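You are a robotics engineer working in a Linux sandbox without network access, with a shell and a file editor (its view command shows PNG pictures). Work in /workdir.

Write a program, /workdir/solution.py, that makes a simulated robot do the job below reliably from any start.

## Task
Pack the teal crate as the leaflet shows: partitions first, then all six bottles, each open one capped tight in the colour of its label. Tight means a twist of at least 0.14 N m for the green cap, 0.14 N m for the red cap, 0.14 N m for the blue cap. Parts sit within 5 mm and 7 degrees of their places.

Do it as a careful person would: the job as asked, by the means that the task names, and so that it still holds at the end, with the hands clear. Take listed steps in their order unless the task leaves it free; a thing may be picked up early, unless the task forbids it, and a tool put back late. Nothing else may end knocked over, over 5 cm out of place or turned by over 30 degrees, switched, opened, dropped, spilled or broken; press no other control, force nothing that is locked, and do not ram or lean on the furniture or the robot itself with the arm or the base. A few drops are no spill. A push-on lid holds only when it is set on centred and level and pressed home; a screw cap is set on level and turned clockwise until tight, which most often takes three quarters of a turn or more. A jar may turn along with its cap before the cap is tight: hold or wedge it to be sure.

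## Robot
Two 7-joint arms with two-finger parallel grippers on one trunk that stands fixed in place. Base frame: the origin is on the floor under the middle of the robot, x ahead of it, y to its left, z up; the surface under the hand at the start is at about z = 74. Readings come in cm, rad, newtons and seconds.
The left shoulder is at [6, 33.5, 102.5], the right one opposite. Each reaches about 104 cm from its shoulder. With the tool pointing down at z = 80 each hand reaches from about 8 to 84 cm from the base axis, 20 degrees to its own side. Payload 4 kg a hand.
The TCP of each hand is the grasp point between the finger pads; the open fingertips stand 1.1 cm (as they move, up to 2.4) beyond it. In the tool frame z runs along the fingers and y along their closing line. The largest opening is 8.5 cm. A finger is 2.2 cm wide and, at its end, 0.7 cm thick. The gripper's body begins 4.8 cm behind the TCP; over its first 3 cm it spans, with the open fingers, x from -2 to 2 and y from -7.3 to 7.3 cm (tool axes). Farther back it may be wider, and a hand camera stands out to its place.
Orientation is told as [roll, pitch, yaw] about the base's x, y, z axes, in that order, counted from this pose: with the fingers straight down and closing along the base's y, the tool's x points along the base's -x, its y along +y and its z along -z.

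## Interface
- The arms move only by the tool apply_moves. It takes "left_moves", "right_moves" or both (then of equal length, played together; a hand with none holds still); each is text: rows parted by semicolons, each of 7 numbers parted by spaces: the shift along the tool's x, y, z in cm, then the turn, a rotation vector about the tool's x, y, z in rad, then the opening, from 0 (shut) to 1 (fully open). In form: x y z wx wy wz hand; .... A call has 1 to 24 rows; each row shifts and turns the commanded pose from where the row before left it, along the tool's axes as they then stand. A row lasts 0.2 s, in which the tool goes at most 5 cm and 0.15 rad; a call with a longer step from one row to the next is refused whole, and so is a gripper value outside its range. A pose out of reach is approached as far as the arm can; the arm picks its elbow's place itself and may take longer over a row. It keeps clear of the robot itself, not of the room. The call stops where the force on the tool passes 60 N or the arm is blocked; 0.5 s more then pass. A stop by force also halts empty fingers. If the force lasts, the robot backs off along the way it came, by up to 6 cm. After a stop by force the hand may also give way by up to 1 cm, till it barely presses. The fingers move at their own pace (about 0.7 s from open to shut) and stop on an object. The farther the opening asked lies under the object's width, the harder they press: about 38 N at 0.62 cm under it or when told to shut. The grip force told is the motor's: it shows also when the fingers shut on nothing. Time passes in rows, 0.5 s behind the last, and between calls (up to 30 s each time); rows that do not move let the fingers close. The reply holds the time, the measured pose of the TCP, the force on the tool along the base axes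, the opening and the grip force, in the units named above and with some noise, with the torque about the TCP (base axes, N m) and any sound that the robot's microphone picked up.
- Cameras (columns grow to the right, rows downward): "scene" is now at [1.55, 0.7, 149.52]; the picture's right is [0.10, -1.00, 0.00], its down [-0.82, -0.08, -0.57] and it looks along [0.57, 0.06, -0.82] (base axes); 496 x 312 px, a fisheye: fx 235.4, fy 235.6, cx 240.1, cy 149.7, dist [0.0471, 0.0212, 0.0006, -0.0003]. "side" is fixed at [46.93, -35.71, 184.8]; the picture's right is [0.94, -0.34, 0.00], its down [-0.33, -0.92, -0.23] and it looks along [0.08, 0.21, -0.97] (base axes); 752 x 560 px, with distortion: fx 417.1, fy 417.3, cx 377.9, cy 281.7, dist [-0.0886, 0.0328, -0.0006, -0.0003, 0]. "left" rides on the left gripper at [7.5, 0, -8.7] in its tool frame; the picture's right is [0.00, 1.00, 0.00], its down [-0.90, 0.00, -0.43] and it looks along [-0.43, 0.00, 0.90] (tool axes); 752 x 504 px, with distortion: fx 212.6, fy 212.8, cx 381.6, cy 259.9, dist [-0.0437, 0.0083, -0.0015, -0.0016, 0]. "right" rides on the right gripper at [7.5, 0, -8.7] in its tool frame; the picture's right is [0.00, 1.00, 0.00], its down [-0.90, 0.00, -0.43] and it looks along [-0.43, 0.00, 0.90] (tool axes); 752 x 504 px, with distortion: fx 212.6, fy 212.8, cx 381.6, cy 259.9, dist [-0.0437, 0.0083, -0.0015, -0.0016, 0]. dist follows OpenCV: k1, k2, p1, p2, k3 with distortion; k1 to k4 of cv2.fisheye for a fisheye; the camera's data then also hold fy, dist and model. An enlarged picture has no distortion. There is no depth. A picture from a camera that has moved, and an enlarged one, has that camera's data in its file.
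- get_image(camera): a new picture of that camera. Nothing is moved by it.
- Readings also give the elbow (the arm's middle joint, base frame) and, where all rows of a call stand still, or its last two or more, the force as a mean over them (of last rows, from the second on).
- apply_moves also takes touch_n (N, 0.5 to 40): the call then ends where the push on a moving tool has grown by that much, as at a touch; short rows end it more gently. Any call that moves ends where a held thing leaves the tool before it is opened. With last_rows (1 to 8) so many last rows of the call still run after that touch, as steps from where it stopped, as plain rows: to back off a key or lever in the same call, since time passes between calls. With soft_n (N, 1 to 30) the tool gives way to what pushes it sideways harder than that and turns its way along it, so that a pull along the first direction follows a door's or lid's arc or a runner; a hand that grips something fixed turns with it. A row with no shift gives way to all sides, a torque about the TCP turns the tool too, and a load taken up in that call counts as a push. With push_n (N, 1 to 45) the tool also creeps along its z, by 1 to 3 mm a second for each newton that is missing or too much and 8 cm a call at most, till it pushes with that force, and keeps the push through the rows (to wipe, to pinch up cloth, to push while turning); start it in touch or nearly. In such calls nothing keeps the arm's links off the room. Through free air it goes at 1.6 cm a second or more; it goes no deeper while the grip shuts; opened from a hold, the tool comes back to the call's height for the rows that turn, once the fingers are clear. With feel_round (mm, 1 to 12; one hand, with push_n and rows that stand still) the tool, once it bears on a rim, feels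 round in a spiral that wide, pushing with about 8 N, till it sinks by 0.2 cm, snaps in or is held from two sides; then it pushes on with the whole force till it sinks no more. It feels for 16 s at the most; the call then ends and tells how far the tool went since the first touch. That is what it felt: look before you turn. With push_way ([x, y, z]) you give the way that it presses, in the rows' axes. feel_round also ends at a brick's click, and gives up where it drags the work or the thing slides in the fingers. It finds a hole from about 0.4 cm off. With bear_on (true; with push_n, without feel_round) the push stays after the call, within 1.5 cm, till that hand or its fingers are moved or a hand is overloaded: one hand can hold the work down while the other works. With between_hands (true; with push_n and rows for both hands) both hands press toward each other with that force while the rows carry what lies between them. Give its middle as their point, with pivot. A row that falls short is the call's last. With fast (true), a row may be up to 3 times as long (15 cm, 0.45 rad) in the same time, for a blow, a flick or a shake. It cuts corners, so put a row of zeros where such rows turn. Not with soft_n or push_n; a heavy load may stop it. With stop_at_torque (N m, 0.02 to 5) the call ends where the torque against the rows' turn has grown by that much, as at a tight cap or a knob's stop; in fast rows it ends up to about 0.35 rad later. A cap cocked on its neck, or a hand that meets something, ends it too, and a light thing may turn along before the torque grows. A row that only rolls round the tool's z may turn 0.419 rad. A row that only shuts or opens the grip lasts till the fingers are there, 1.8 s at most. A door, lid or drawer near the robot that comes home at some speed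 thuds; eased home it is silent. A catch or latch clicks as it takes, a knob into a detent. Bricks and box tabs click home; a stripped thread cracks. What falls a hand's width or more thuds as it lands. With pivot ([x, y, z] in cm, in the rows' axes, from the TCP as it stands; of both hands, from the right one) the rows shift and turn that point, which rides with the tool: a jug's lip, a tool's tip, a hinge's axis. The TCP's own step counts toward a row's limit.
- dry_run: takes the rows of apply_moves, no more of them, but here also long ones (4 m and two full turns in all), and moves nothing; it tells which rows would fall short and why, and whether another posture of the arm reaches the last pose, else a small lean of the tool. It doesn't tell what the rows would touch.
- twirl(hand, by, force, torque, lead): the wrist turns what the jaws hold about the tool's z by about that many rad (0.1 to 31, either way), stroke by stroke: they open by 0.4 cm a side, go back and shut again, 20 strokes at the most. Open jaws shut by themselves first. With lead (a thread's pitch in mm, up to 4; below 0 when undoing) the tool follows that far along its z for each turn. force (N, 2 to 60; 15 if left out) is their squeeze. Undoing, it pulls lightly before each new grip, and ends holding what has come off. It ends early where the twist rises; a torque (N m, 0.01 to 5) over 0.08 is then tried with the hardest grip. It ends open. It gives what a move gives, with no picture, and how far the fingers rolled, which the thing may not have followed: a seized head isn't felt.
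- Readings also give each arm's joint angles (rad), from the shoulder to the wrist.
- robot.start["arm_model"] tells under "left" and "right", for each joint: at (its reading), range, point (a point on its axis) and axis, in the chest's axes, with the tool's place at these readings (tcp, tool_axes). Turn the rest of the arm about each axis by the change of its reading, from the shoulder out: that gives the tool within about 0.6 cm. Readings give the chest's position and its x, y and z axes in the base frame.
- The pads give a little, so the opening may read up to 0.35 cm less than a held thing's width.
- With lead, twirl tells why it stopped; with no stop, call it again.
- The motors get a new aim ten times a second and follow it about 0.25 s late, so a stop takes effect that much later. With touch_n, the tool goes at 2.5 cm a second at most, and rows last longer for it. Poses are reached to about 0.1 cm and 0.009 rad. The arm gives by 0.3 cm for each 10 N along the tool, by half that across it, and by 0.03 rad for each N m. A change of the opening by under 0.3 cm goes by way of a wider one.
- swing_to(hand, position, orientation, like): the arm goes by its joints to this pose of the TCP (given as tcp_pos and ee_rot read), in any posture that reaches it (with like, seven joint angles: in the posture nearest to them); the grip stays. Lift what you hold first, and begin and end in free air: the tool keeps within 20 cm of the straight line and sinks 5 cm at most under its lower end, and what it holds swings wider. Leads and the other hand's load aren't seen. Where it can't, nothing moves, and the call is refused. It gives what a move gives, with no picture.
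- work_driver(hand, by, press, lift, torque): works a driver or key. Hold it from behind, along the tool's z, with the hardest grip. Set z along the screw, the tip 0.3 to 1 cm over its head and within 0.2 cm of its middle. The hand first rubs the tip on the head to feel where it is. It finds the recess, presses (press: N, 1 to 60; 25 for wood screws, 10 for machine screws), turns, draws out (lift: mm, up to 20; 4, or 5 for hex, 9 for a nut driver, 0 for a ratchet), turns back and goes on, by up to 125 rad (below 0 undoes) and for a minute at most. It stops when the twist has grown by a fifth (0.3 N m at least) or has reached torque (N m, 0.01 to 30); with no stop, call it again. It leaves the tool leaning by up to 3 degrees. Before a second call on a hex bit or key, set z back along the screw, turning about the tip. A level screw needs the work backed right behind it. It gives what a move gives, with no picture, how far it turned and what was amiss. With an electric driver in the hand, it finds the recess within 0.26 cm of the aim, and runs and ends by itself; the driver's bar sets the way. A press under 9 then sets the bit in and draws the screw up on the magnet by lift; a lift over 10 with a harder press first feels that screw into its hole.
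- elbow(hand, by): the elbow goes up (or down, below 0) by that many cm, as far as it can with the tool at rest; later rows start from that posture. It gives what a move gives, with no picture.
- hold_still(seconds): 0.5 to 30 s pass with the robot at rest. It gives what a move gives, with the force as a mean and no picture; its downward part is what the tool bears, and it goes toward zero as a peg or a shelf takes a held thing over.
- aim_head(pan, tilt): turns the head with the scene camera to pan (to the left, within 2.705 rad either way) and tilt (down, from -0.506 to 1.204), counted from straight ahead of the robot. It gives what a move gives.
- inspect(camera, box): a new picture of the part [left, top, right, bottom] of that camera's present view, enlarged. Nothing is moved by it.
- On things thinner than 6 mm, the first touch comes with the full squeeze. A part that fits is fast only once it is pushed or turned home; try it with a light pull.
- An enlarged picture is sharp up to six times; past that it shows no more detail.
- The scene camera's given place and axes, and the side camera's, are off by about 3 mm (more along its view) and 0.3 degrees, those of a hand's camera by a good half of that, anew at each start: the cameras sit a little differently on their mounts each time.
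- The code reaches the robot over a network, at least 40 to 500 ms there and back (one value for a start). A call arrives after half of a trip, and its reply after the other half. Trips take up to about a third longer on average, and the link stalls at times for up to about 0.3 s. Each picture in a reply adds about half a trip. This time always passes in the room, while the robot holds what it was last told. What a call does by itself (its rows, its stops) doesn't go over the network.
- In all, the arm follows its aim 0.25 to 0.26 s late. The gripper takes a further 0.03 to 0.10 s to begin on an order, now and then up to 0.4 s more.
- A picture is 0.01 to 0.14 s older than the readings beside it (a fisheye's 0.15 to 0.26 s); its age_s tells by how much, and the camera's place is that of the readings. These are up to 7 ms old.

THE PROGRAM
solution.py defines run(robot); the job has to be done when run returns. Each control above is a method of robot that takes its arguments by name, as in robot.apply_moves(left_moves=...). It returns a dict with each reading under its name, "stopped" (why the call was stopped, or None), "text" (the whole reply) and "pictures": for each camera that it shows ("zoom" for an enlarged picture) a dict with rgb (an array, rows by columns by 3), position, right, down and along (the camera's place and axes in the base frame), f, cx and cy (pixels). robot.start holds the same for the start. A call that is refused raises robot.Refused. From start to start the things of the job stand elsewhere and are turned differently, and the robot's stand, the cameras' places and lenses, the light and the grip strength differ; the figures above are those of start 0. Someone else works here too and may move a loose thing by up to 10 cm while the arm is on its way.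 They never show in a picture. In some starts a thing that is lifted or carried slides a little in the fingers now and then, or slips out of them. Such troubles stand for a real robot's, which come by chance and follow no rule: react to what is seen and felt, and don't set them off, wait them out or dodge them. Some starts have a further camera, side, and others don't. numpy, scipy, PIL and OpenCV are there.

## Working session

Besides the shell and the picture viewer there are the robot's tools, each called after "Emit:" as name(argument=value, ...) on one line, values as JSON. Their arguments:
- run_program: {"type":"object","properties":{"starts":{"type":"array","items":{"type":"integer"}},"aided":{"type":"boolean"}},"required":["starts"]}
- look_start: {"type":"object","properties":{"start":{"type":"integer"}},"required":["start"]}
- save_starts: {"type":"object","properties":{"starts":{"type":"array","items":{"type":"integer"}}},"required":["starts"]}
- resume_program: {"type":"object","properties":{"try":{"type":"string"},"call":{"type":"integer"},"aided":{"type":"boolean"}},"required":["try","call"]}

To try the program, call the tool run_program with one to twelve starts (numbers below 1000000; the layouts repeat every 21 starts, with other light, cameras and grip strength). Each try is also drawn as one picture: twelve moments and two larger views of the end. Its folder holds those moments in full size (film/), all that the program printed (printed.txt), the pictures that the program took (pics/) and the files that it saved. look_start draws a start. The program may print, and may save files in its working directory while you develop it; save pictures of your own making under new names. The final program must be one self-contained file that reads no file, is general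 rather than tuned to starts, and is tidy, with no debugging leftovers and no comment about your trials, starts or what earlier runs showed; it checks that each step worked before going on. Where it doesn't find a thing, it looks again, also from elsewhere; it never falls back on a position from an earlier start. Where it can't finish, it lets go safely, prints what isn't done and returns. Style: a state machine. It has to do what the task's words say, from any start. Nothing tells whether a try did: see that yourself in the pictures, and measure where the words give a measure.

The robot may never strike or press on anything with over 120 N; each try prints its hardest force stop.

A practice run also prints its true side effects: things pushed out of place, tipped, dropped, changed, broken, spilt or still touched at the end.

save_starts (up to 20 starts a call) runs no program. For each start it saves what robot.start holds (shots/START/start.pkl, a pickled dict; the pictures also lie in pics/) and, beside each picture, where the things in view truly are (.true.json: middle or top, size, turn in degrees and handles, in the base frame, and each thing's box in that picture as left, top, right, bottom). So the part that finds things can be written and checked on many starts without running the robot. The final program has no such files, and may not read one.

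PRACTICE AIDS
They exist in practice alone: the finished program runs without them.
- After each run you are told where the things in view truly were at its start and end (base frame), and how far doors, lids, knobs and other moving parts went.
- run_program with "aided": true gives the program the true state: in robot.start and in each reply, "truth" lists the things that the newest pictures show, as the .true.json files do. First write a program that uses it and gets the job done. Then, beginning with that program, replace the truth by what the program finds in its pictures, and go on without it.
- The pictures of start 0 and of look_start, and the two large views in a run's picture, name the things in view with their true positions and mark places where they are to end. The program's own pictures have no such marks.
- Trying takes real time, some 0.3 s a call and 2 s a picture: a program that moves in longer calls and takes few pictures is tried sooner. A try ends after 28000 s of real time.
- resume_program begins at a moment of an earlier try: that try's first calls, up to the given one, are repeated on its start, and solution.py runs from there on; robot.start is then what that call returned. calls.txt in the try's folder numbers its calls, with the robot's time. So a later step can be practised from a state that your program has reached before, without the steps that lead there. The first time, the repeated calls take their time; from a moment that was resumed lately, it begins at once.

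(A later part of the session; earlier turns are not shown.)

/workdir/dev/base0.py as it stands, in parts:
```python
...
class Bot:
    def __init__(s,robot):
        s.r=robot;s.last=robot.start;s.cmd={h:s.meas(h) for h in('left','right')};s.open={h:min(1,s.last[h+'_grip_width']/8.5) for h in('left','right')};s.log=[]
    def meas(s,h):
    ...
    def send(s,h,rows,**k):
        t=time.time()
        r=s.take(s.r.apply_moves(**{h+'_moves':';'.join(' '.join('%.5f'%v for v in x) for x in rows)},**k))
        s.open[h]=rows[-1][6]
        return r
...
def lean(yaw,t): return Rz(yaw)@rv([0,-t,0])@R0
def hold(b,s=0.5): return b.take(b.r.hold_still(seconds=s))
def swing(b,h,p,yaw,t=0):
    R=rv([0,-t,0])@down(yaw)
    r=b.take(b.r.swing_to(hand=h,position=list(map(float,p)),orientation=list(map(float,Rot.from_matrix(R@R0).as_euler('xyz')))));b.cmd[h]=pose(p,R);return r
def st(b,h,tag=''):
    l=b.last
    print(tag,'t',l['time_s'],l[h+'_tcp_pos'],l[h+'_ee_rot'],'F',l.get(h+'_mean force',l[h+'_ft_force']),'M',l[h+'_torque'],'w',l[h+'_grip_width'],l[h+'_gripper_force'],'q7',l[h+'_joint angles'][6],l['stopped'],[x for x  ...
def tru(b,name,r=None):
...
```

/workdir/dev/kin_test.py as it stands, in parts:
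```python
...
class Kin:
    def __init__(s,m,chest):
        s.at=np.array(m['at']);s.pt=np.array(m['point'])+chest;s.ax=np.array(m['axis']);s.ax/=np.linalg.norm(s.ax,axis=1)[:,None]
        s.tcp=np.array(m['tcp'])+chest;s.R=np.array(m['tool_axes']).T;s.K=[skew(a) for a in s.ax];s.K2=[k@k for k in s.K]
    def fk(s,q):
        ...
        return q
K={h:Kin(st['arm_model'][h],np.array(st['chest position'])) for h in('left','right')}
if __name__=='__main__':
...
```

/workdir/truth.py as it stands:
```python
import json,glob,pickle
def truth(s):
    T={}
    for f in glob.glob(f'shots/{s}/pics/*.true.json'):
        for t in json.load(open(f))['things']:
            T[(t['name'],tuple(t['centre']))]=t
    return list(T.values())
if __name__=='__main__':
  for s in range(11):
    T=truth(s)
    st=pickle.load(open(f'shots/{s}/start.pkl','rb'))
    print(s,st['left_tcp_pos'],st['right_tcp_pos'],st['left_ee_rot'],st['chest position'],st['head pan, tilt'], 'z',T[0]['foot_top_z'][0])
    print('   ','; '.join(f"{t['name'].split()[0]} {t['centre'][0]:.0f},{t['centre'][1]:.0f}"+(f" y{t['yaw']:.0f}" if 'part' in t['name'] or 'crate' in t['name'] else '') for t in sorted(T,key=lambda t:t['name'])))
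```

```bash
mkdir -p /workdir/src; cd /workdir/src; cat > 1_model.py <<'EOF'
"""Packs the teal sauce crate as its leaflet shows: partitions, capped bottles, open bottles, caps.

Lengths are in cm, angles in rad. A pose is (x, y, z, roll, pitch, yaw) in the base frame; a frame is its
4 x 4 matrix. A thing's frame lies in the middle of its foot. A hand's frame lies in its TCP, with x pointing
away from its camera, y along the closing line and z up towards the wrist.
"""
import itertools
from dataclasses import dataclass, field

import cv2
import numpy as np
from scipy.spatial.transform import Rotation

TABLE = 74.0
CLEAR = TABLE + 16.2            # whatever is above this passes over every bottle, also those in the crate
CRATE_FLOOR, CRATE_RIM = 0.5, 6.8
PITCH = 5.4                     # from one cell of the crate to the next
PLATE_HEIGHT, PLATE_THICKNESS = 6.0, 0.3
GROOVE_FLOOR, GROOVES = 0.6, (-3.8, 0.0, 3.8)
CAP_RADIUS, CAP_HEIGHT = 1.6, 1.6
CAP_LOOSE, CAP_HOME = 13.0, 12.7        # height of a cap's foot on its bottle, set on and screwed down
FULL_OPENING = 8.5
TURN = 2 * np.pi

# Name, colour of the contents, colour of label and cap, cell (column, row), whether it comes capped.
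BOTTLES = (
    ("ketchup", "dark red", "white", (-1, 1), True),
    ("fish sauce", "brown", "yellow", (0, 1), True),
    ("chilli sauce", "orange", "black", (1, 1), True),
    ("vinegar", "cream", "green", (-1, -1), False),
    ("soy sauce", "black", "red", (0, -1), False),
    ("cooking oil", "gold", "blue", (1, -1), False),
)


# ---------------------------------------------------------------------------------------------- geometry

def frame(pose):
    pose = np.asarray(pose, float)
    flat = pose.reshape(-1, 6)
    result = np.tile(np.eye(4), (len(flat), 1, 1))
    result[:, :3, :3] = Rotation.from_euler("xyz", flat[:, 3:]).as_matrix()
    result[:, :3, 3] = flat[:, :3]
    return result.reshape(pose.shape[:-1] + (4, 4))


def at(x=0.0, y=0.0, z=0.0, roll=0.0, pitch=0.0, yaw=0.0):
    """Frames from pose parts, which may be arrays."""
    return frame(np.stack(np.broadcast_arrays(x, y, z, roll, pitch, yaw), -1))


def pose_of(frames):
    angles = Rotation.from_matrix(frames[..., :3, :3].reshape(-1, 3, 3)).as_euler("xyz")
    return np.concatenate([frames[..., :3, 3], angles.reshape(frames.shape[:-2] + (3,))], -1)


def carried(frames, points):
    """Points given in the frames' axes, in the axes that the frames are given in."""
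    return points @ np.swapaxes(frames[..., :3, :3], -1, -2) + frames[..., None, :3, 3]


def lifted(poses, rise):
    result = np.array(poses, float)
    result[..., 2] += rise
    return result


def wrapped(angle):
    return (angle + np.pi) % TURN - np.pi


def norm(vectors):
    return np.linalg.norm(vectors, axis=-1)


def ring(radius, z, count=12):
    angles = np.arange(count) * TURN / count
    return np.stack([radius * np.cos(angles), radius * np.sin(angles), np.full(count, z)], 1)


def grid(*axes):
    return np.array(list(itertools.product(*axes)), float)


def outline(half_x, half_y, z, spacing=0.7):
    xs, ys = (np.linspace(-half, half, int(2 * half / spacing) + 2) for half in (half_x, half_y))
    return np.vstack([grid(xs, (-half_y, half_y), [z]), grid((-half_x, half_x), ys, [z])])


def fingertips(opening):
    """How far the fingertips stand beyond the TCP; the fingers swing on an arc."""
    return np.sqrt(5.75 ** 2 - (opening / 2 - 0.57) ** 2) - 3.3


def hand_boxes(opening):
    """The half of a hand with y > 0 as boxes, each with its span in x, y and z."""
    pad, tip = opening / 2, -fingertips(opening)
    return np.array([
        [(-1.1, 1.1), (pad, pad + 0.75), (tip, tip + 0.6)],
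        [(-1.1, 1.1), (pad, pad + 1.3), (tip + 0.6, tip + 3.75)],
        [(-2.0, 2.0), (pad, min(pad + 3.5, 7.3)), (tip + 3.7, 4.8)],
        [(-2.2, 2.2), (0.0, 6.3 + pad / 4), (4.8, 7.8)],
        [(-4.4, 5.7), (0.0, 4.6), (7.8, 35.0)],
        [(-9.7, -3.7), (0.0, 2.2), (8.3, 11.7)],
        [(-7.5, 0.0), (0.0, 4.6), (15.0, 18.5)],
    ])


def hand_skin(opening, spacing=1.0):
    """Points along the edges of a hand's boxes."""
    points = []
    for box in hand_boxes(opening):
        for axis, (low, high) in enumerate(box):
            spans = list(box)
            spans[axis] = np.linspace(low, high, int((high - low) / spacing) + 2)
            points.append(grid(*spans))
    points = np.vstack(points)
    return np.vstack([points, points * (1, -1, 1)])


def clearance(poses, opening, obstacles):
    """The gap between a hand at each of the poses and the nearest obstacle point or the table."""
    frames, boxes = frame(poses), hand_boxes(opening)
    corners = hand_skin(opening, spacing=100)
    gaps = carried(frames, corners)[..., 2].min(-1) - TABLE + 0.5
    for index, inverse in enumerate(np.linalg.inv(frames)):
        local = carried(inverse, obstacles)
        local = local[(norm(local[:, :2]) < 12) & (local[:, 2] > -4.5)]
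        if len(local):
            local[:, 1] = abs(local[:, 1])
            outside = abs(local[:, None] - boxes.mean(2)) - np.ptp(boxes, axis=2) / 2
            gap = norm(np.maximum(outside, 0)) + np.minimum(outside.max(2), 0)
            gaps[index] = min(gaps[index], gap.min())
    return gaps


# ------------------------------------------------------------------------------------------------ things

@dataclass(eq=False)
class Thing:
    name: str
    kind: str                   # crate, holder, plate, bottle or cap
    colour: str                 # of a bottle: that of its label
    contents: str = ""
    length: float = 0.0
    capped: bool = False
    seat: np.ndarray = None     # its place in the crate's frame
    bottle: "Thing" = None      # the bottle that a cap belongs on
    frame: np.ndarray = None    # where it was last seen
    packed: bool = False
    tight: bool = False
    failures: list = field(default_factory=list)

    @property
    def position(self):
        return self.frame[:3, 3]

    @property
    def height(self):
        return {"crate": CRATE_RIM, "holder": 2.0, "plate": PLATE_HEIGHT, "bottle": 14.3, "cap": CAP_HEIGHT}[self.kind]

    @property
    def width(self):
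        """What the gripper reads when it holds the thing."""
        if self.kind == "plate":
            return PLATE_THICKNESS
        return 2.5 if self.kind == "bottle" and not self.capped else 3.15

    def skin(self):
        """Points on the thing that a hand has to stay clear of."""
        if self.kind == "crate":
            points = [outline(8.25, 5.7, z) for z in (CRATE_RIM, 3.5)] + [
                outline(7.95, 5.25, CRATE_RIM), outline(9.5, 3.6, 6.2)[lambda_lips],
                grid((-3.2, -2.2, 2.2, 3.2), (-4.65, 4.65), [6.1]), grid((-7.35, 7.35), (-0.5, 0.5), [6.1])]
        elif self.kind == "holder":
            points = [grid(np.linspace(-8.5, 8.5, 18), np.linspace(-5.5, 5.5, 12), [2.0])]
        elif self.kind == "plate":
            points = [outline(self.length / 2, PLATE_THICKNESS / 2, z, 0.5) for z in (PLATE_HEIGHT, 4.5)]
        elif self.kind == "cap":
            points = [ring(radius, z) for radius, z in ((0.7, 1.6), (1.6, 1.6), (1.6, 0.8), (1.6, 0.0))]
        else:
            neck = ((0.7, 14.3), (1.6, 14.3), (1.6, 12.7)) if self.capped else ((1.3, 14.0), (1.5, 12.4))
            body = ((1.4, 11.0), (1.8, 10.0), (2.1, 9.0), (2.3, 7.8), (2.3, 5.2), (2.3, 2.6))
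            points = [ring(radius, z) for radius, z in neck + body]
        return carried(self.frame, np.vstack(points))


def parts_list():
    """The partitions, bottles and caps, in the leaflet's order."""
    plates = [Thing("long partition", "plate", "tan", length=15.6, seat=at(z=CRATE_FLOOR))] + [
        Thing(f"{which} short partition", "plate", "tan", length=10.2,
              seat=at(x=side * PITCH / 2, z=CRATE_FLOOR, yaw=np.pi / 2))
        for which, side in (("first", -1), ("second", 1))]
    bottles = [Thing(f"{name} bottle", "bottle", label, contents, capped=capped,
                     seat=at(column * PITCH, row * PITCH / 2, CRATE_FLOOR))
               for name, contents, label, (column, row), capped in BOTTLES]
    caps = [Thing(f"{bottle.colour} cap", "cap", bottle.colour, bottle=bottle, seat=bottle.seat @ at(z=CAP_HOME))
            for bottle in bottles if not bottle.capped]
    return plates + bottles + caps


class Trouble(Exception):
    """A step did not work out."""

EOF
sed -i 's/outline(9.5, 3.6, 6.2)\[lambda_lips\]/grid((-9.5, 9.5), np.linspace(-3.6, 3.6, 9), [6.2])/' 1_model.py
cat > 2_arm.py <<'EOF'

# -------------------------------------------------------------------------------------------------- arms

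class Arm:
    """One arm: its readings, its moves, and a model of its joints to rehearse moves with."""

    TO_TOOL = np.array([-1.0, 1.0, -1.0])       # from the hand's axes to those of the rows
    UPRIGHT = np.array([0.0, 0.5, 0.0, 1.3, 0.0, np.pi - 1.8, 0.0])
    WRIST, REACH = 30.95, 70.5                  # from TCP to wrist, and comfortably from wrist to shoulder

    def __init__(self, robot, name, readings):
        self.robot, self.name, self.readings = robot, name, readings
        self.side = 1 if name == "left" else -1
        model = readings["arm_model"][name]
        chest = np.eye(4)
        chest[:3, :3], chest[:3, 3] = np.transpose(readings["chest axes"]), readings["chest position"]
        self.zero, self.limits = np.array(model["at"]), np.array(model["range"])
        self.points = carried(chest, np.array(model["point"]))
        self.axes = np.array(model["axis"]) @ chest[:3, :3].T
        self.axes /= norm(self.axes)[:, None]
        self.end = np.eye(4)
        self.end[:3, :3], self.end[:3, 3] = np.transpose(model["tool_axes"]) * self.TO_TOOL, model["tcp"]
        self.end = chest @ self.end
        self.shoulder = self.points[1]
        self.aim = self.unwound(self.reading("tcp_pos", "ee_rot"), self.joints)
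        self.opening = FULL_OPENING

    # Readings

    def reading(self, *names):
        return np.hstack([self.readings[f"{self.name}_{name}"] for name in names])

    @property
    def joints(self):
        return self.reading("joint angles")

    @property
    def width(self):
        return self.reading("grip_width")[0]

    @property
    def pose(self):
        return self.near_aim(self.reading("tcp_pos", "ee_rot"))

    def near_aim(self, pose):
        """The same pose with its yaw within half a turn of the present aim."""
        return np.append(pose[:5], self.aim[5] + wrapped(pose[5] - self.aim[5]))

    def unwound(self, poses, joints=None):
        """The same poses with the yaw that keeps the last joint within its range, or that goes with its angle."""
        poses = np.array(poses, float)
        out = poses[..., :3] - self.shoulder
        middle = np.arctan2(out[..., 1], out[..., 0]) + np.pi - (0 if joints is None else self.side * joints[6])
        poses[..., 5] = middle + wrapped(poses[..., 5] - middle)
        return poses

    # Model

    def chain(self, joints):
        """For each set of joint angles: the hand's frame, and a point on each joint's axis and its direction."""
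        total = np.tile(np.eye(4), (len(joints), 1, 1))
        points, axes = np.empty((2, len(joints), 7, 3))
        for index, (point, axis) in enumerate(zip(self.points, self.axes)):
            points[:, index], axes[:, index] = total[:, :3, :3] @ point + total[:, :3, 3], total[:, :3, :3] @ axis
            step = np.tile(np.eye(4), (len(joints), 1, 1))
            step[:, :3, :3] = Rotation.from_rotvec(np.outer(joints[:, index] - self.zero[index], axis)).as_matrix()
            step[:, :3, 3] = point - step[:, :3, :3] @ point
            total = total @ step
        return total @ self.end, points, axes

    def follow(self, joints, goals):
        """One step of least joint motion towards the goal frames, and how far off they were."""
        hand, points, axes = self.chain(joints)
        jacobian = np.concatenate([np.cross(axes, hand[:, None, :3, 3] - points) / 100, axes], 2)
        turn = Rotation.from_matrix(goals[:, :3, :3] @ np.swapaxes(hand[:, :3, :3], 1, 2)).as_rotvec()
        error = np.hstack([(goals[:, :3, 3] - hand[:, :3, 3]) / 100, turn])
        weights = np.linalg.solve(np.swapaxes(jacobian, 1, 2) @ jacobian + 3e-5 * np.eye(6), error[..., None])
        return joints + np.clip((jacobian @ weights)[..., 0], -0.5, 0.5), 100 * norm(error)

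    def rehearse(self, routes, joints=None):
        """Plays routes of poses through, from the given joint angles or else from an elbow-up posture.

        Returns the joint angles at each pose and each route's strain, infinite where the arm cannot follow.
        """
        count = len(routes)
        from_upright = joints is None
        joints = np.tile(self.UPRIGHT if from_upright else joints, (count, 1))
        last = self.unwound(pose_of(self.chain(joints[:1])[0]), joints[0])
        postures, room = [], np.full((count, 7), np.inf)
        for goal in np.swapaxes(routes, 0, 1):
            way = goal - last
            steps = int(max(norm(way[:, :3]).max() / 7, abs(way[:, 3:]).max() / 0.35)) + 1
            for share in np.append(np.arange(1, steps + 1) / steps, [1, 1]):
                goals = frame(last + share * way)
                joints, miss = self.follow(self.follow(joints, goals)[0], goals)
                if postures or (not from_upright and share > 0.3) or share == 1:
                    room = np.minimum(room, np.minimum(joints - self.limits[:, 0], self.limits[:, 1] - joints))
            room[miss > 0.1] = 0
            postures.append(joints)
            last = goal
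        strain = 12 * (np.maximum(0.5 - room, 0) ** 2).sum(1)
        return np.stack(postures, 1), np.where(room.min(1) > 0.13, strain, np.inf)

    def eased(self, poses):
        """The poses, tipped outwards about the TCP as far as it takes to bring the wrist within reach."""
        frames = frame(poses)
        out = frames[..., :3, 3] - self.shoulder
        axis = np.cross(out, (0, 0, 1))
        axis /= norm(axis)[..., None]
        for _ in range(40):
            too_far = norm(out + self.WRIST * frames[..., :3, 2]) > self.REACH
            if not too_far.any():
                break
            tip = Rotation.from_rotvec((0.02 * too_far[..., None] * axis).reshape(-1, 3)).as_matrix()
            frames[..., :3, :3] = tip.reshape(frames.shape[:-2] + (3, 3)) @ frames[..., :3, :3]
        result = pose_of(frames)
        result[..., 5] = poses[..., 5] + wrapped(result[..., 5] - poses[..., 5])
        return result

    # Moves

    def call(self, control, **arguments):
        reply = getattr(self.robot, control)(**arguments)
        self.readings.update(reply)
        return reply

    def move(self, *poses, pace=2.5, spin=0.13, opening=None, **options):
        """Goes through the poses by so many cm and rad a row (pace may be one for each). Tells why it stopped."""
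        path = [self.aim]
        for pose, step in zip(poses, np.broadcast_to(pace, len(poses))):
            way = pose - path[-1]
            count = int(max(norm(way[:3]) / step, norm(way[3:]) / spin)) + 1
            path += list(path[-1] + np.outer(np.arange(1, count + 1) / count, way))
        if opening is not None:
            self.opening = opening
        frames = frame(path)
        steps = np.linalg.inv(frames[:-1]) @ frames[1:]
        rows = np.column_stack([steps[:, :3, 3] * self.TO_TOOL,
                                Rotation.from_matrix(steps[:, :3, :3]).as_rotvec() * self.TO_TOOL,
                                np.full(len(steps), self.opening / FULL_OPENING)])
        for first in range(0, len(rows), 24):
            text = ";".join(" ".join(f"{value:.5f}" for value in row) for row in rows[first:first + 24])
            stopped = self.call("apply_moves", **{f"{self.name}_moves": text}, **options)["stopped"]
            self.aim = path[min(first + 24, len(rows))]
            if stopped:
                self.resync(path[first:first + 25])
                return stopped
        if "push_n" in options or norm((self.pose - self.aim)[:3]) > 0.6:
            self.aim = self.pose
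        return None

    def resync(self, path):
        """Takes the measured pose, which lies somewhere on the path, as the aim."""
        self.aim = min(path, key=lambda pose: abs(wrapped(pose[5] - self.pose[5])))
        self.aim = self.pose

    def go(self, *poses, **options):
        """A move through free air that has to arrive."""
        stopped = self.move(*poses, **options)
        if stopped or norm((self.pose - poses[-1])[:3]) > 1.0:
            raise Trouble(f"the {self.name} hand did not get through: {stopped or 'out of reach'}")

    def settle(self, pose, tolerance=0.05):
        """Goes to the pose and takes out what error is left."""
        self.go(pose, pace=1.0)
        for _ in range(3):
            self.wait()
            error = pose - self.pose
            if norm(error[:3]) + 5 * norm(error[3:]) < 2 * tolerance:
                break
            self.move(self.aim + 0.8 * error)
            self.aim = np.array(pose)

    def grip(self, opening):
        return self.move(self.aim, opening=opening)

    def wait(self, seconds=0.5):
        self.call("hold_still", seconds=seconds)

    def swing(self, pose, joints):
        """Goes by the joints into the given posture."""
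        try:
            self.call("swing_to", hand=self.name, position=pose[:3].tolist(),
                      orientation=wrapped(pose[3:]).tolist(), like=joints.tolist())
        except self.robot.Refused as refusal:
            raise Trouble(f"the {self.name} arm cannot swing there: {refusal}")
        self.aim = self.unwound(pose, self.joints)
        if norm((self.pose - self.aim)[:3]) > 1.0:
            self.aim = self.unwound(self.pose, self.joints)
            raise Trouble(f"the {self.name} arm did not end its swing")

EOF
cd ..; cat > dev/t_kin.py <<'EOF'
exec(open('src/1_model.py').read()+open('src/2_arm.py').read())
import pickle,time
st=pickle.load(open('shots/0/start.pkl','rb'))
np.set_printoptions(precision=2,suppress=True,linewidth=150)
for h in('left','right'):
    a=Arm(None,h,dict(st));print(a.aim,pose_of(a.chain(a.joints[None])[0]),pose_of(a.chain(a.UPRIGHT[None])[0]))
    P=a.unwound(np.array([[60,0,90,0,0,y] for y in np.linspace(0,6,13)]))
    t=time.time();q,s=a.rehearse(P[:,None]);print(time.time()-t);print(np.c_[P[:,5],q[:,0],s])
print([round(fingertips(w),2) for w in(0,.3,2.5,3.2,6,8.5)])
EOF
python3 dev/t_kin.py
```

```text
[ 43.68  14.3  106.93   0.     0.     0.  ] [[ 43.71  14.32 106.91  -0.     0.     0.  ]] [[ 56.8   32.86 101.32   0.     0.     3.14]]
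0.05980658531188965
[[ 0.    0.3   0.99 -0.68  0.91  0.56  1.4   2.31  0.  ]
 [ 0.5   0.33  0.96 -0.58  0.91  0.47  1.37  1.85  0.  ]
 [ 1.    0.37  0.94 -0.47  0.91  0.39  1.36  1.39  0.  ]
 [ 1.5   0.4   0.93 -0.37  0.92  0.3   1.34  0.94  0.  ]
 [ 2.    0.44  0.91 -0.26  0.92  0.21  1.33  0.48  0.  ]
 [ 2.5   0.48  0.9  -0.16  0.92  0.13  1.32  0.03  0.  ]
 [ 3.    0.53  0.9  -0.05  0.93  0.04  1.32 -0.43  0.  ]
 [ 3.5   0.57  0.89  0.06  0.93 -0.05  1.32 -0.88  0.  ]
 [ 4.    0.61  0.89  0.17  0.93 -0.13  1.32 -1.33  0.  ]
 [ 4.5   0.66  0.9   0.28  0.94 -0.22  1.33 -1.79  0.  ]
 [ 5.    0.7   0.91  0.38  0.94 -0.31  1.34 -2.24  0.  ]
 [ 5.5   0.74  0.92  0.49  0.94 -0.39  1.36 -2.7   0.25]
 [-0.28  0.29  1.   -0.73  0.91  0.61  1.41  2.57  0.  ]]
[ 47.59 -26.31 107.88   0.     0.     6.28] [[ 47.57 -26.32 107.9    0.    -0.    -0.  ]] [[ 56.78 -32.87 101.32  -0.    -0.     3.14]]
0.05823493003845215
[[ 6.28  0.3   0.99 -0.68  0.91  0.56  1.4   2.31  0.  ]
 [ 6.78  0.27  1.01 -0.78  0.91  0.64  1.42  2.77  0.58]
 [ 1.    0.72  0.91  0.44  0.94 -0.36  1.35 -2.5   0.  ]
 [ 1.5   0.68  0.9   0.34  0.94 -0.27  1.34 -2.04  0.  ]
 [ 2.    0.64  0.9   0.23  0.93 -0.18  1.33 -1.59  0.  ]
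 [ 2.5   0.59  0.89  0.12  0.93 -0.1   1.32 -1.14  0.  ]
 [ 3.    0.55  0.9   0.01  0.93 -0.01  1.32 -0.68  0.  ]
 [ 3.5   0.51  0.9  -0.1   0.92  0.08  1.32 -0.23  0.  ]
 [ 4.    0.47  0.91 -0.2   0.92  0.16  1.33  0.23  0.  ]
 [ 4.5   0.43  0.92 -0.31  0.92  0.25  1.33  0.68  0.  ]
 [ 5.    0.39  0.93 -0.41  0.92  0.34  1.35  1.14  0.  ]
 [ 5.5   0.35  0.95 -0.52  0.91  0.43  1.36  1.59  0.  ]
 [ 6.    0.32  0.97 -0.62  0.91  0.51  1.38  2.05  0.  ]]
[np.float64(2.42), np.float64(2.43), np.float64(2.41), np.float64(2.36), np.float64(1.91), np.float64(1.12)]
```

```bash
cd /workdir/src; cat > 4_plan.py <<'EOF'

# ---------------------------------------------------------------------------------------------- planning

YAWS = np.arange(24) * TURN / 24
WIDE = {"plate": 2.6, "bottle": 6.0, "cap": 5.4}        # opening with which a thing is approached
SLACK = 0.75                                            # how much wider than a thing the fingers let go of it
SHOULDER_WIDTH, SHOULDER_HEIGHT = 3.45, 11.14           # where a bottle is held against the twist of its cap


def holds_of(thing):
    """Ways to hold a thing, as frames of the hand in the thing's frame, and what speaks against each."""
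    tips = fingertips(thing.width)
    if thing.kind == "plate":
        offsets = (0.0,) if thing.length > 3 * PITCH - 1 else (-PITCH / 2, PITCH / 2)
        offset, lean = grid(offsets, np.radians((0, -15, 15, -28, 28, -40, 40))).T
        pinch = at(x=offset, z=PLATE_HEIGHT - 1.4 + 1.2 * lean ** 2, pitch=-lean)
    elif thing.kind == "bottle":
        lean = np.radians((0, 10, 18, 26, 34, 42, 50))
        pinch = at(z=12.9 + 0.9 * lean, pitch=-lean)
    else:
        lean = np.radians((0, -8, 8, -16, 16, -24, 24, -32))
        pinch = at(z=0.3 + 1.1 * np.sin(abs(lean)) + 0.8 * np.cos(lean), pitch=-lean)
    return pinch @ at(z=tips - 0.8), 4 * lean ** 2 + 0.5 * abs(lean)


def stands_of(thing, base, may_tip):
    """The frames that are as good as the given one for the thing, and what speaks against each."""
    if thing.kind != "plate":
        return at(*base[:3, 3], yaw=YAWS), np.zeros(len(YAWS))
    yaw, tip = grid((0, np.pi), (0, -0.05, 0.05, -0.1, 0.1, -0.15, 0.15, -0.2, 0.2) if may_tip else [0]).T
    return base @ at(z=0.7, roll=tip, yaw=yaw) @ at(z=-0.7), 60 * tip ** 2 + 80 * np.maximum(abs(tip) - 0.1, 0)


def crowding(poses, opening, obstacles):
    gaps = clearance(poses, opening, obstacles)
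    return np.where(gaps > 0, 4 * np.maximum(1 - gaps, 0) ** 2, np.inf)


def descents(arm, thing, stands, holds, rise):
    """For each stand and hold: the hand's pose high above the stand, a given rise above it, and at it."""
    low = arm.unwound(pose_of(stands @ holds).reshape(-1, 6))
    near = low.copy()
    near[:, :3] += rise * np.broadcast_to(stands, (stands @ holds).shape)[..., :3, 2].reshape(-1, 3)
    high = lifted(low, CLEAR - stands[..., 2, 3].mean())
    return np.stack([high if thing.kind == "bottle" else arm.eased(high), near, low], 1)


def rate_descents(arm, routes, opening, obstacles, joints=None):
    postures, cost = arm.rehearse(routes, joints)
    possible = np.isfinite(cost)
    if possible.any():
        cost[possible] += crowding(routes[possible, -1], opening, obstacles)
    return postures, cost


def pick_routes(arm, thing, stands, holds):
    routes = descents(arm, thing, stands, holds, rise=4.2)
    if thing.kind == "plate":
        routes[:, 1] = arm.eased(routes[:, 1], reach=72.0)
    return routes


def place_routes(arm, thing, seats, holds):
    return descents(arm, thing, seats, holds, rise=entry_height(thing) + 0.6)


def entry_height(thing):
    """How far above its seat a thing comes into the crate or onto its bottle."""
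    return 14.0 - CAP_HOME if thing.kind == "cap" else CRATE_RIM - CRATE_FLOOR


def strokes(yaws, cost, limit=3.0):
    """For poses round a cap: how many steps a hand can turn clockwise from each, and their mean cost."""
    order = np.argsort(yaws)
    steps, total = np.zeros(len(yaws), int), np.array(cost)
    for before, index in zip(order, order[1:]):
        if max(cost[before], cost[index]) < cost.min() + limit:
            steps[index], total[index] = steps[before] + 1, total[before] + cost[index]
    return steps, total / (steps + 1)


def rate_places(arm, thing, routes, obstacles, joints=None):
    """The cost of each route to a seat, for one hold; a cap also needs room to be turned."""
    cost = rate_descents(arm, routes, thing.width + SLACK, obstacles, joints)[1]
    if thing.kind == "cap":
        for part in np.split(np.arange(len(routes)), len(routes) // len(YAWS)):
            steps, mean = strokes(routes[part, -1, 5], cost[part])
            cost[part] = np.where(steps >= 3, mean + 8 / np.maximum(steps, 1), np.inf)
    return cost


@dataclass
class Transfer:
    cost: float
    arm: Arm
    hold: np.ndarray            # the hand in the frame of the thing
    route: np.ndarray           # poses high above the thing, just above it, and round it
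    joints: np.ndarray          # the posture at the first of them


def plan_transfer(arms, thing, seat, obstacles):
    """The best hand and grasp to bring a thing from where it is to the seat, or None."""
    holds, hold_cost = holds_of(thing)
    stands, stand_cost = stands_of(thing, thing.frame, may_tip=True)
    seats = stands_of(thing, seat, may_tip=False)[0]
    plans = []
    for arm in arms:
        picks = pick_routes(arm, thing, stands[None], holds[:, None])
        pick_cost = rate_descents(arm, picks, WIDE[thing.kind], obstacles)[1].reshape(len(holds), -1) + stand_cost
        if np.isinf(pick_cost).all():
            continue
        places = place_routes(arm, thing, seats[None], holds[:, None])
        place_cost = rate_places(arm, thing, places, obstacles).reshape(len(holds), -1)
        picks, places = picks.reshape(len(holds), -1, 3, 6), places.reshape(len(holds), -1, 3, 6)
        total = (hold_cost[:, None, None] + pick_cost[:, :, None] + place_cost[:, None]
                 + 0.08 * abs(picks[:, :, None, 2, 5] - places[:, None, :, 2, 5]))
        hold, stand, place = np.unravel_index(np.argsort(total, axis=None)[:60], total.shape)
        postures, strain = arm.rehearse(np.hstack([picks[hold, stand][:, (0, 1, 2, 1, 0)], places[hold, place]]))
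        cost = total[hold, stand, place] + strain
        best = cost.argmin()
        plans.append(Transfer(cost[best], arm, holds[hold[best]], picks[hold[best], stand[best]], postures[best, 0]))
    return min((plan for plan in plans if np.isfinite(plan.cost)), key=lambda plan: plan.cost, default=None)


def plan_delivery(arm, thing, hold, seat, obstacles):
    """The best route, from where the arm is now, to set the thing in its hand on the seat."""
    routes = place_routes(arm, thing, stands_of(thing, seat, may_tip=False)[0], hold)
    cost = rate_places(arm, thing, routes, obstacles, arm.joints) + 0.08 * abs(routes[:, 2, 5] - arm.aim[5])
    return routes[cost.argmin()] if np.isfinite(cost.min()) else None


def about_axis(pose, point, angles):
    """The pose turned by each of the angles about the upright axis through the point."""
    angles = np.asarray(angles, float)
    result = pose_of(at(*point, yaw=angles) @ at(*-np.asarray(point)) @ frame(pose))
    result[..., 5] = pose[5] + angles
    return result


def links(arm, joints):
    """Points along the upper arm and forearm, for each set of joint angles."""
    points = arm.chain(joints)[1][:, (1, 3, 5)]
    return np.concatenate([points[:, :-1] + share * np.diff(points, axis=1) for share in np.linspace(0, 1, 6)], 1)


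@dataclass
class Tightening:
    cost: float
    holder: Arm
    holder_route: np.ndarray    # poses high beside the bottle, beside it, and round its shoulder
    holder_joints: np.ndarray
    turner: Arm
    turner_route: np.ndarray    # poses high above the cap, just above it, and round it where a stroke begins
    turner_joints: np.ndarray
    stroke: float


def plan_tightening(arms, cap, foot, outwards, obstacles):
    """The best way for one hand to hold the bottle at the foot from the side while the other turns its cap."""
    holds, hold_cost = holds_of(cap)
    skew, lean, upturned = grid((0, -0.17, 0.17, -0.35, 0.35), np.radians((75, 66, 82)), (0, 1)).T
    heading = np.arctan2(-outwards[1], -outwards[0]) + skew
    grasps = pose_of(at(*foot[:2], foot[2] + SHOULDER_HEIGHT, pitch=lean * (2 * upturned - 1),
                        yaw=heading + np.pi * upturned) @ at(z=1.8))
    back = -6.5 * np.column_stack([np.cos(heading), np.sin(heading), np.zeros((len(heading), 4))])
    awkward = 4 * skew ** 2 + 3 * (lean - lean[0]) ** 2 + upturned + 20 * np.maximum(-np.cos(heading) - 0.2, 0)
    plans = []
    for holder, turner in itertools.permutations(arms):
        sides = holder.unwound(grasps)
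        sides = np.stack([lifted(sides + back, 14), sides + back, sides], 1)
        side_postures, side_cost = rate_descents(holder, sides, SHOULDER_WIDTH + 1.0, obstacles)
        side_cost += awkward
        tops = pick_routes(turner, cap, at(*foot[:2], foot[2] + CAP_HOME + 0.2, yaw=YAWS)[None], holds[:, None])
        top_postures, top_cost = rate_descents(turner, tops, cap.width + SLACK, obstacles)
        top_cost += np.repeat(hold_cost, len(YAWS))
        possible = np.isfinite(top_cost)
        for side in np.argsort(side_cost)[:5]:
            if np.isinf(side_cost[side]) or not possible.any():
                break
            cost = top_cost.copy()
            in_the_way = carried(frame(sides[side, 2]), hand_skin(SHOULDER_WIDTH))
            cost[possible] += crowding(tops[possible, 2], cap.width + SLACK, in_the_way)
            other = np.vstack([links(holder, side_postures[side]).reshape(-1, 3), in_the_way[::20]])
            apart = norm(links(turner, top_postures[:, 2])[:, :, None] - other).min((1, 2))
            cost += np.where(apart > 12, 0.1 * np.maximum(18 - apart, 0) ** 2, np.inf)
            for part in np.split(np.arange(len(tops)), len(holds)):
                for steps in (2, 3, 4):
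                    order = part[np.argsort(tops[part, 2, 5])]
                    worst = np.lib.stride_tricks.sliding_window_view(cost[order], steps + 1).max(1)
                    top = order[worst.argmin() + steps]
                    plans.append(Tightening(side_cost[side] + worst.min() + 3 / steps,
                                            holder, sides[side], side_postures[side, 0],
                                            turner, tops[top], top_postures[top, 0], steps * YAWS[1]))
    return min((plan for plan in plans if np.isfinite(plan.cost)), key=lambda plan: plan.cost, default=None)

EOF
python3 - <<'EOF'
import re
s=open('2_arm.py').read()
s=s.replace("    WRIST, REACH = 30.95, 70.5                  # from TCP to wrist, and comfortably from wrist to shoulder\n","    WRIST = 30.95                               # from the TCP to the wrist\n")
s=s.replace("def eased(self, poses):","def eased(self, poses, reach=70.5):").replace("> self.REACH","> reach")
open('2_arm.py','w').write(s)
EOF
cd ..; cat > dev/t_plan.py <<'EOF'
exec(''.join(open(f'src/{f}.py').read() for f in('1_model','2_arm','4_plan')))
import pickle,time,sys
sys.path.insert(0,'.')
from truth import truth
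np.set_printoptions(precision=2,suppress=True,linewidth=150)
def world(s):
    T=truth(s);parts=parts_list();crate=Thing('crate','crate','teal');holder=Thing('holder','holder','wood')
    def fr(t): return at(*t['centre'][:2],t['foot_top_z'][0],yaw=np.radians(t['yaw']))
    g=lambda n:[t for t in T if t['name']==n]
    crate.frame=fr(g('refill crate')[0]);holder.frame=fr(g('partition holder')[0])
    sh=sorted(g('short partition'),key=lambda t:t['centre'][0])
    for p in parts: p.frame=fr(sh.pop(0) if 'short' in p.name else g(p.name)[0])
    return crate,holder,parts
def side_cost(arms,F,parts,crate):
    import copy
    c=copy.copy(crate);c.frame=F;ps=[copy.copy(p) for p in parts]
    for p in ps: p.frame=F@p.seat;p.capped=p.kind=='bottle'
    out=[]
    for k in range(3):
        obs=np.vstack([c.skin()]+[p.skin() for p in ps[:9] if p is not ps[6+k]])
        out.append(plan_tightening(arms,ps[9+k],ps[6+k].position,-F[:3,1],obs))
    return out
if __name__=='__main__':
  for s in map(int,sys.argv[1:]):
    st=pickle.load(open(f'shots/{s}/start.pkl','rb'));arms=[Arm(None,h,dict(st)) for h in('left','right')]
    crate,holder,parts=world(s);print('START',s,pose_of(crate.frame))
    best=None;t=time.time()
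    for F in (crate.frame,crate.frame@at(yaw=np.pi)):
        o=side_cost(arms,F,parts,crate);c=sum(p.cost if p else 99 for p in o)
        print('  side n',-F[:2,1],[p and (round(float(p.cost),1),p.holder.name[0],round(float(p.holder_route[2,4]),2),'turner lean',round(float(p.turner_route[2,4]),2),round(float(p.stroke),2)) for p in o])
        if best is None or c<best[0]: best=(c,F)
    crate.frame=best[1];print('  t',round(time.time()-t,1));L=[]
    for p in parts:
        t=time.time();obs=np.vstack([x.skin() for x in [crate,holder]+parts if x is not p and x is not p.bottle])
        pl=plan_transfer(arms,p,crate.frame@p.seat,obs)
        L.append(p.name[:7]+(f" {pl.arm.name[0]} c{pl.cost:.1f} l{np.degrees(-pose_of(pl.hold)[4]):.0f}"+(f" r{np.degrees(pl.route[2,3]):.0f}" if p.kind=='plate' else '') if pl else ' NONE'))
        p.frame=crate.frame@p.seat
        if p.bottle:p.bottle.capped=True
    print('  ',' | '.join(L),round(time.time()-t,1))
EOF
time python3 dev/t_plan.py 0 1 2 3 4 5 6 7 8 9 10
```

```text
START 0 [55.8  -3.1  74.    0.    0.    2.46]
  side n [0.63 0.78] [None, (12.6, 'l', -1.43, 'turner lean', 0.14, 1.05), (5.8, 'l', -1.43, 'turner lean', 0.0, 1.05)]
  side n [-0.63 -0.78] [(6.6, 'l', -1.43, 'turner lean', 0.42, 0.52), (6.6, 'r', -1.43, 'turner lean', -0.14, 1.05), (3.0, 'r', -1.43, 'turner lean', 0.0, 1.05)]
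  t 6.8
   long pa l c0.4 l-0 r-3 | first s l c0.2 l-0 r0 | second  l c0.2 l-0 r0 | ketchup l c0.0 l-0 | fish sa r c0.2 l10 | chilli  l c0.2 l10 | vinegar r c1.7 l34 | soy sau l c0.9 l18 | cooking r c0.3 l10 | green c r c0.9 l-0 | red cap r c1.2 l-0 | blue ca r c1.5 l-0 1.3
START 1 [55.7  3.6 74.   0.   0.  -3. ]
  side n [-0.14  0.99] [(3.5, 'l', -1.43, 'turner lean', 0.0, 0.79), (4.1, 'l', -1.43, 'turner lean', 0.14, 1.05), (4.1, 'l', -1.43, 'turner lean', 0.14, 1.05)]
  side n [ 0.14 -0.99] [(3.0, 'r', -1.43, 'turner lean', 0.0, 0.79), (4.1, 'r', -1.43, 'turner lean', 0.14, 1.05), (4.1, 'r', -1.43, 'turner lean', 0.14, 1.05)]
  t 6.7
   long pa l c0.1 l-0 r0 | first s l c0.1 l-0 r0 | second  l c0.1 l-0 r0 | ketchup l c0.0 l-0 | fish sa l c0.0 l-0 | chilli  l c0.2 l10 | vinegar r c0.0 l-0 | soy sau r c0.2 l10 | cooking r c0.2 l10 | green c r c0.8 l-0 | red cap r c1.3 l8 | blue ca r c1.1 l-0 0.8
START 2 [67.9  -2.   74.    0.    0.    2.97]
  side n [0.17 0.98] [(8.1, 'l', -1.31, 'turner lean', 0.56, 1.05), (4.7, 'l', -1.43, 'turner lean', 0.14, 1.05), (3.0, 'l', -1.43, 'turner lean', 0.0, 1.05)]
  side n [-0.17 -0.98] [(3.3, 'r', -1.43, 'turner lean', 0.0, 0.79), (4.7, 'r', -1.43, 'turner lean', 0.28, 0.79), (5.5, 'r', -1.43, 'turner lean', -0.42, 0.52)]
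  t 5.4
   long pa l c0.5 l15 r0 | first s l c0.1 l-0 r0 | second  r c1.3 l15 r0 | ketchup l c0.6 l18 | fish sa l c0.6 l18 | chilli  l c1.1 l26 | vinegar r c0.2 l10 | soy sau r c0.6 l18 | cooking r c0.6 l18 | green c r c0.8 l-0 | red cap r c1.2 l-0 | blue ca r c2.4 l-16 0.8
START 3 [ 67.5  -11.5   74.     0.     0.    -2.93]
  side n [-0.21  0.98] [(4.1, 'l', -1.43, 'turner lean', -0.28, 0.79), (4.1, 'l', -1.43, 'turner lean', 0.14, 1.05), (3.3, 'l', -1.43, 'turner lean', -0.14, 1.05)]
  side n [ 0.21 -0.98] [(3.7, 'r', -1.43, 'turner lean', 0.42, 1.05), (7.2, 'r', -1.43, 'turner lean', 0.42, 0.79), (8.7, 'r', -1.31, 'turner lean', 0.56, 0.79)]
  t 6.1
   long pa l c1.0 l-15 r0 | first s l c1.4 l15 r0 | second  l c0.5 l15 r0 | ketchup r c0.6 l18 | fish sa r c0.2 l10 | chilli  r c1.1 l26 | vinegar r c0.6 l18 | soy sau r c0.2 l10 | cooking r c0.2 l10 | green c r c1.7 l-8 | red cap r c1.2 l-0 | blue ca r c1.3 l8 0.9
START 4 [59.8  -2.6  74.    0.    0.    1.61]
  side n [1.   0.03] [None, None, None]
  side n [-1.   -0.03] [(3.3, 'r', -1.43, 'turner lean', 0.14, 0.79), (4.1, 'l', -1.43, 'turner lean', 0.0, 1.05), (4.4, 'l', -1.43, 'turner lean', 0.28, 0.79)]
  t 7.7
   long pa l c0.0 l-0 r0 | first s l c0.7 l-0 r3 | second  l c0.2 l-0 r0 | ketchup l c0.2 l10 | fish sa r c0.2 l10 | chilli  l c0.6 l18 | vinegar r c0.2 l10 | soy sau r c0.2 l-0 | cooking r c0.0 l-0 | green c r c0.9 l-0 | red cap r c1.1 l-0 | blue ca r c1.1 l-0 1.4
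START 5 [60.6   1.9  74.    0.    0.    0.58]
  side n [ 0.54 -0.84] [(3.7, 'r', -1.43, 'turner lean', 0.14, 1.05), (11.5, 'r', -1.31, 'turner lean', 0.14, 1.05), None]
  side n [-0.54  0.84] [(3.6, 'l', -1.43, 'turner lean', 0.28, 1.05), (4.9, 'l', -1.43, 'turner lean', 0.0, 1.05), (4.6, 'r', -1.43, 'turner lean', 0.42, 0.79)]
  t 7.3
   long pa l c0.1 l-0 r0 | first s l c0.1 l-0 r0 | second  l c0.1 l-0 r0 | ketchup l c0.4 l10 | fish sa r c0.2 l10 | chilli  l c0.3 l10 | vinegar l c0.6 l18 | soy sau r c0.2 l10 | cooking r c0.6 l18 | green c l c0.9 l-0 | red cap r c1.1 l-0 | blue ca r c1.1 l-0 1.6
START 6 [57.3  -8.5  74.    0.    0.    0.31]
  side n [ 0.31 -0.95] [(3.1, 'r', -1.43, 'turner lean', 0.14, 1.05), (6.1, 'r', -1.43, 'turner lean', 0.14, 1.05), (6.3, 'r', -1.43, 'turner lean', 0.28, 0.79)]
  side n [-0.31  0.95] [(3.1, 'l', -1.43, 'turner lean', 0.14, 1.05), (4.2, 'l', -1.43, 'turner lean', 0.14, 1.05), (4.7, 'l', -1.43, 'turner lean', -0.14, 1.05)]
  t 8.3
   long pa l c0.1 l-0 r0 | first s l c0.1 l-0 r0 | second  l c0.1 l-0 r0 | ketchup r c0.6 l18 | fish sa r c0.2 l10 | chilli  l c0.3 l10 | vinegar r c0.3 l10 | soy sau r c0.2 l10 | cooking r c0.6 l18 | green c r c0.8 l-0 | red cap r c1.1 l-0 | blue ca r c1.2 l-0 1.6
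START 7 [55.3   3.1  74.    0.    0.   -2.91]
  side n [-0.22  0.97] [(3.0, 'l', -1.43, 'turner lean', 0.0, 0.79), (4.1, 'l', -1.43, 'turner lean', 0.0, 1.05), (4.3, 'l', -1.43, 'turner lean', 0.14, 0.79)]
  side n [ 0.22 -0.97] [(2.9, 'r', -1.43, 'turner lean', 0.0, 0.79), (4.6, 'r', -1.43, 'turner lean', 0.0, 1.05), (4.6, 'r', -1.43, 'turner lean', 0.14, 0.79)]
  t 8.5
   long pa l c1.8 l-0 r6 | first s l c0.1 l-0 r0 | second  l c0.2 l-0 r0 | ketchup l c0.2 l10 | fish sa r c0.2 l10 | chilli  l c0.0 l-0 | vinegar r c0.3 l10 | soy sau r c0.6 l18 | cooking r c0.6 l18 | green c r c0.8 l-0 | red cap r c1.1 l-0 | blue ca r c1.2 l-0 0.9
START 8 [69.2   3.3  74.    0.    0.    1.61]
  side n [1.   0.03] [None, None, None]
  side n [-1.   -0.03] [(3.4, 'r', -1.43, 'turner lean', 0.28, 0.79), (4.2, 'r', -1.43, 'turner lean', 0.0, 1.05), (3.4, 'l', -1.43, 'turner lean', 0.28, 0.79)]
  t 6.1
   long pa l c0.5 l-0 r3 | first s l c0.2 l-0 r0 | second  l c0.2 l-0 r0 | ketchup l c0.6 l18 | fish sa l c0.7 l18 | chilli  l c1.2 l26 | vinegar r c0.7 l18 | soy sau r c0.6 l18 | cooking r c0.6 l18 | green c r c1.9 l-16 | red cap r c1.8 l-8 | blue ca r c1.2 l-0 1.2
START 9 [ 56.1  -22.    74.     0.     0.    -1.45]
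  side n [-0.99 -0.12] [(2.9, 'l', -1.43, 'turner lean', 0.0, 0.79), None, None]
  side n [0.99 0.12] [None, None, None]
  t 5.6
   long pa l c0.6 l-15 r0 | first s l c0.5 l-15 r0 | second  r c1.3 l-15 r0 | ketchup r c0.0 l-0 | fish sa r c0.2 l10 | chilli  r c0.3 l10 | vinegar r c0.6 l18 | soy sau r c0.2 l10 | cooking r c0.6 l18 | green c r c0.9 l-0 | red cap r c1.2 l-0 | blue ca r c1.1 l-0 1.5
START 10 [62.9   4.1  74.    0.    0.    1.73]
  side n [0.99 0.16] [None, None, None]
  side n [-0.99 -0.16] [(3.1, 'r', -1.43, 'turner lean', 0.0, 0.79), (4.3, 'l', -1.43, 'turner lean', 0.0, 1.05), (3.4, 'l', -1.43, 'turner lean', 0.28, 0.79)]
  t 7.6
   long pa l c0.0 l-0 r0 | first s l c0.2 l-0 r0 | second  l c0.2 l-0 r0 | ketchup l c0.2 l10 | fish sa l c0.2 l10 | chilli  l c0.6 l18 | vinegar l c0.2 l10 | soy sau l c0.2 l10 | cooking r c0.3 l10 | green c r c1.0 l-0 | red cap r c1.1 l-0 | blue ca r c1.3 l-0 1.5
real	3m43.313s
user	3m29.661s
sys	0m3.316s
```

```bash
cd /workdir; cat > dev/t2.py <<'EOF'
import sys;sys.path.insert(0,'dev')
from t_plan import *
import copy
s=9
st=pickle.load(open(f'shots/{s}/start.pkl','rb'));arms=[Arm(None,h,dict(st)) for h in('left','right')]
crate,holder,parts=world(s);F=crate.frame
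for p in parts: p.frame=F@p.seat;p.capped=p.kind=='bottle'
k=1;obs=np.vstack([crate.skin()]+[p.skin() for p in parts[:9] if p is not parts[6+k]]);foot=parts[6+k].position;outwards=-F[:3,1];print(foot)
skew, lean, upturned = grid((0, -0.2, 0.2, -0.4, 0.4), np.radians((45,55,66,75,82)), (0, 1)).T
heading = np.arctan2(-outwards[1], -outwards[0]) + skew
grasps = pose_of(at(*foot[:2], foot[2] + SHOULDER_HEIGHT, pitch=lean * (2 * upturned - 1),yaw=heading + np.pi * upturned) @ at(z=1.8))
back = -6.5 * np.column_stack([np.cos(heading), np.sin(heading), np.zeros((len(heading), 4))])
res=[]
for h in arms:
    sides = h.unwound(grasps);sides = np.stack([lifted(sides + back, 14), sides + back, sides], 1)
    q,c=h.rehearse(sides);res.append((q,c));g=clearance(sides[:,2],4.45,obs)
for i in range(len(skew)):
    if g[i]>-0.3: print(skew[i],round(lean[i],2),upturned[i],'gap %.2f'%g[i],*[f'{r[0][i,1]} {r[1][i]:.1f}' for r in res])
EOF
python3 dev/t2.py
```

```text
[ 53.42 -22.33  74.5 ]
0.0 0.79 0.0 gap -0.07 [ 1.14  1.01 -0.3   1.14  1.16  1.2   1.16] 0.0 [-0.26  0.66 -0.9   2.64  2.39  1.02  0.57] inf
0.0 0.79 1.0 gap -0.07 [ 1.37  0.99  0.2   1.16  0.75  0.99 -1.81] 0.0 [-0.33  0.73 -1.03  2.64  2.32  1.1  -2.48] inf
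0.0 0.96 0.0 gap 0.17 [ 1.23  1.06 -0.22  1.18  1.28  1.24  1.  ] 0.0 [ 0.33  0.77 -0.16  2.81  2.82  1.4  -0.04] inf
0.0 0.96 1.0 gap 0.17 [ 1.45  1.05  0.25  1.2   0.91  1.01 -2.01] 0.0 [ 0.16  0.82 -0.42  2.8   2.7   1.47 -3.02] inf
0.0 1.15 0.0 gap 0.43 [ 1.32  1.13 -0.13  1.2   1.39  1.31  0.86] 0.0 [ 0.4   1.3  -0.18  2.91  2.68  2.2  -0.26] inf
0.0 1.15 1.0 gap 0.43 [ 1.52  1.14  0.29  1.21  1.07  1.08 -2.2 ] 0.0 [-2.36 -1.38 -2.28  2.91  0.05 -2.02 -0.91] inf
0.0 1.31 0.0 gap 0.39 [ 1.39  1.22 -0.05  1.18  1.46  1.38  0.76] 0.0 [ 0.53  1.61 -0.03  2.89  2.4   2.52 -0.72] inf
0.0 1.31 1.0 gap 0.39 [ 1.56  1.23  0.32  1.19  1.17  1.17 -2.32] 0.0 [-2.24 -1.71 -2.35  2.88 -0.45 -2.14 -1.34] inf
0.0 1.43 0.0 gap 0.35 [1.43 1.29 0.01 1.15 1.49 1.44 0.71] 0.0 [ 0.66  1.73  0.08  2.8   2.14  2.49 -1.07] inf
0.0 1.43 1.0 gap 0.35 [ 1.58  1.3   0.34  1.16  1.23  1.25 -2.39] 0.0 [ 0.41  1.75 -0.17  2.8  -0.84 -2.77 -0.67] inf
-0.2 1.15 0.0 gap -0.19 [ 1.26  1.03 -0.18  1.51  1.64  1.19  0.68] 0.0 [ 0.7   1.05 -0.26  2.74  2.22  1.71 -0.37] inf
-0.2 1.15 1.0 gap -0.19 [ 1.56  1.03  0.34  1.53  1.35  0.84 -2.43] 0.0 [ 0.78  1.03 -0.14  2.74  2.25  1.64 -3.57] inf
-0.2 1.31 0.0 gap 0.19 [ 1.33  1.11 -0.11  1.51  1.72  1.29  0.55] 0.0 [ 0.84  1.29 -0.15  2.72  2.09  1.9  -0.64] inf
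-0.2 1.31 1.0 gap 0.19 [ 1.59  1.13  0.34  1.53  1.46  0.97 -2.6 ] 0.0 [ 0.89  1.28 -0.09  2.72  2.1   1.85 -3.82] inf
-0.2 1.43 0.0 gap 0.13 [ 1.38  1.19 -0.05  1.49  1.76  1.37  0.47] 0.0 [ 0.93  1.43 -0.08  2.66  1.97  1.96 -0.8 ] inf
-0.2 1.43 1.0 gap 0.13 [ 1.61  1.21  0.35  1.5   1.52  1.08 -2.69] 0.2 [ 0.99  1.42 -0.02  2.66  1.98  1.89 -3.98] inf
0.2 1.15 0.0 gap -0.19 [ 1.38  1.29 -0.    0.77  1.14  1.48  1.07] 0.0 [-0.04  1.29  0.06  2.92 -2.69  2.16  0.37] inf
0.2 1.15 1.0 gap -0.19 [ 1.47  1.3   0.29  0.78  0.88  1.38 -2.01] 0.0 [-0.04  1.29  0.06  2.92 -2.69  2.16  3.51] inf
0.2 1.31 0.0 gap 0.19 [1.44 1.38 0.11 0.73 1.17 1.53 1.03] 0.0 [-0.15  1.61 -0.03  2.89 -2.37  2.47  0.81] inf
0.2 1.31 1.0 gap 0.19 [ 1.5   1.39  0.32  0.73  0.97  1.45 -2.07] 0.0 [-0.39  1.67 -0.36  2.88 -2.41  2.25  4.29] inf
0.2 1.43 0.0 gap 0.13 [ 1.3   2.    0.41 -0.65  1.1   1.9   1.72] inf [-0.28  1.74 -0.11  2.8  -2.12  2.43  1.13] inf
0.2 1.43 1.0 gap 0.13 [ 1.51  1.47  0.35  0.67  1.04  1.51 -2.1 ] 0.0 [-0.3   1.74 -0.13  2.8   1.02 -2.41  1.14] inf
```

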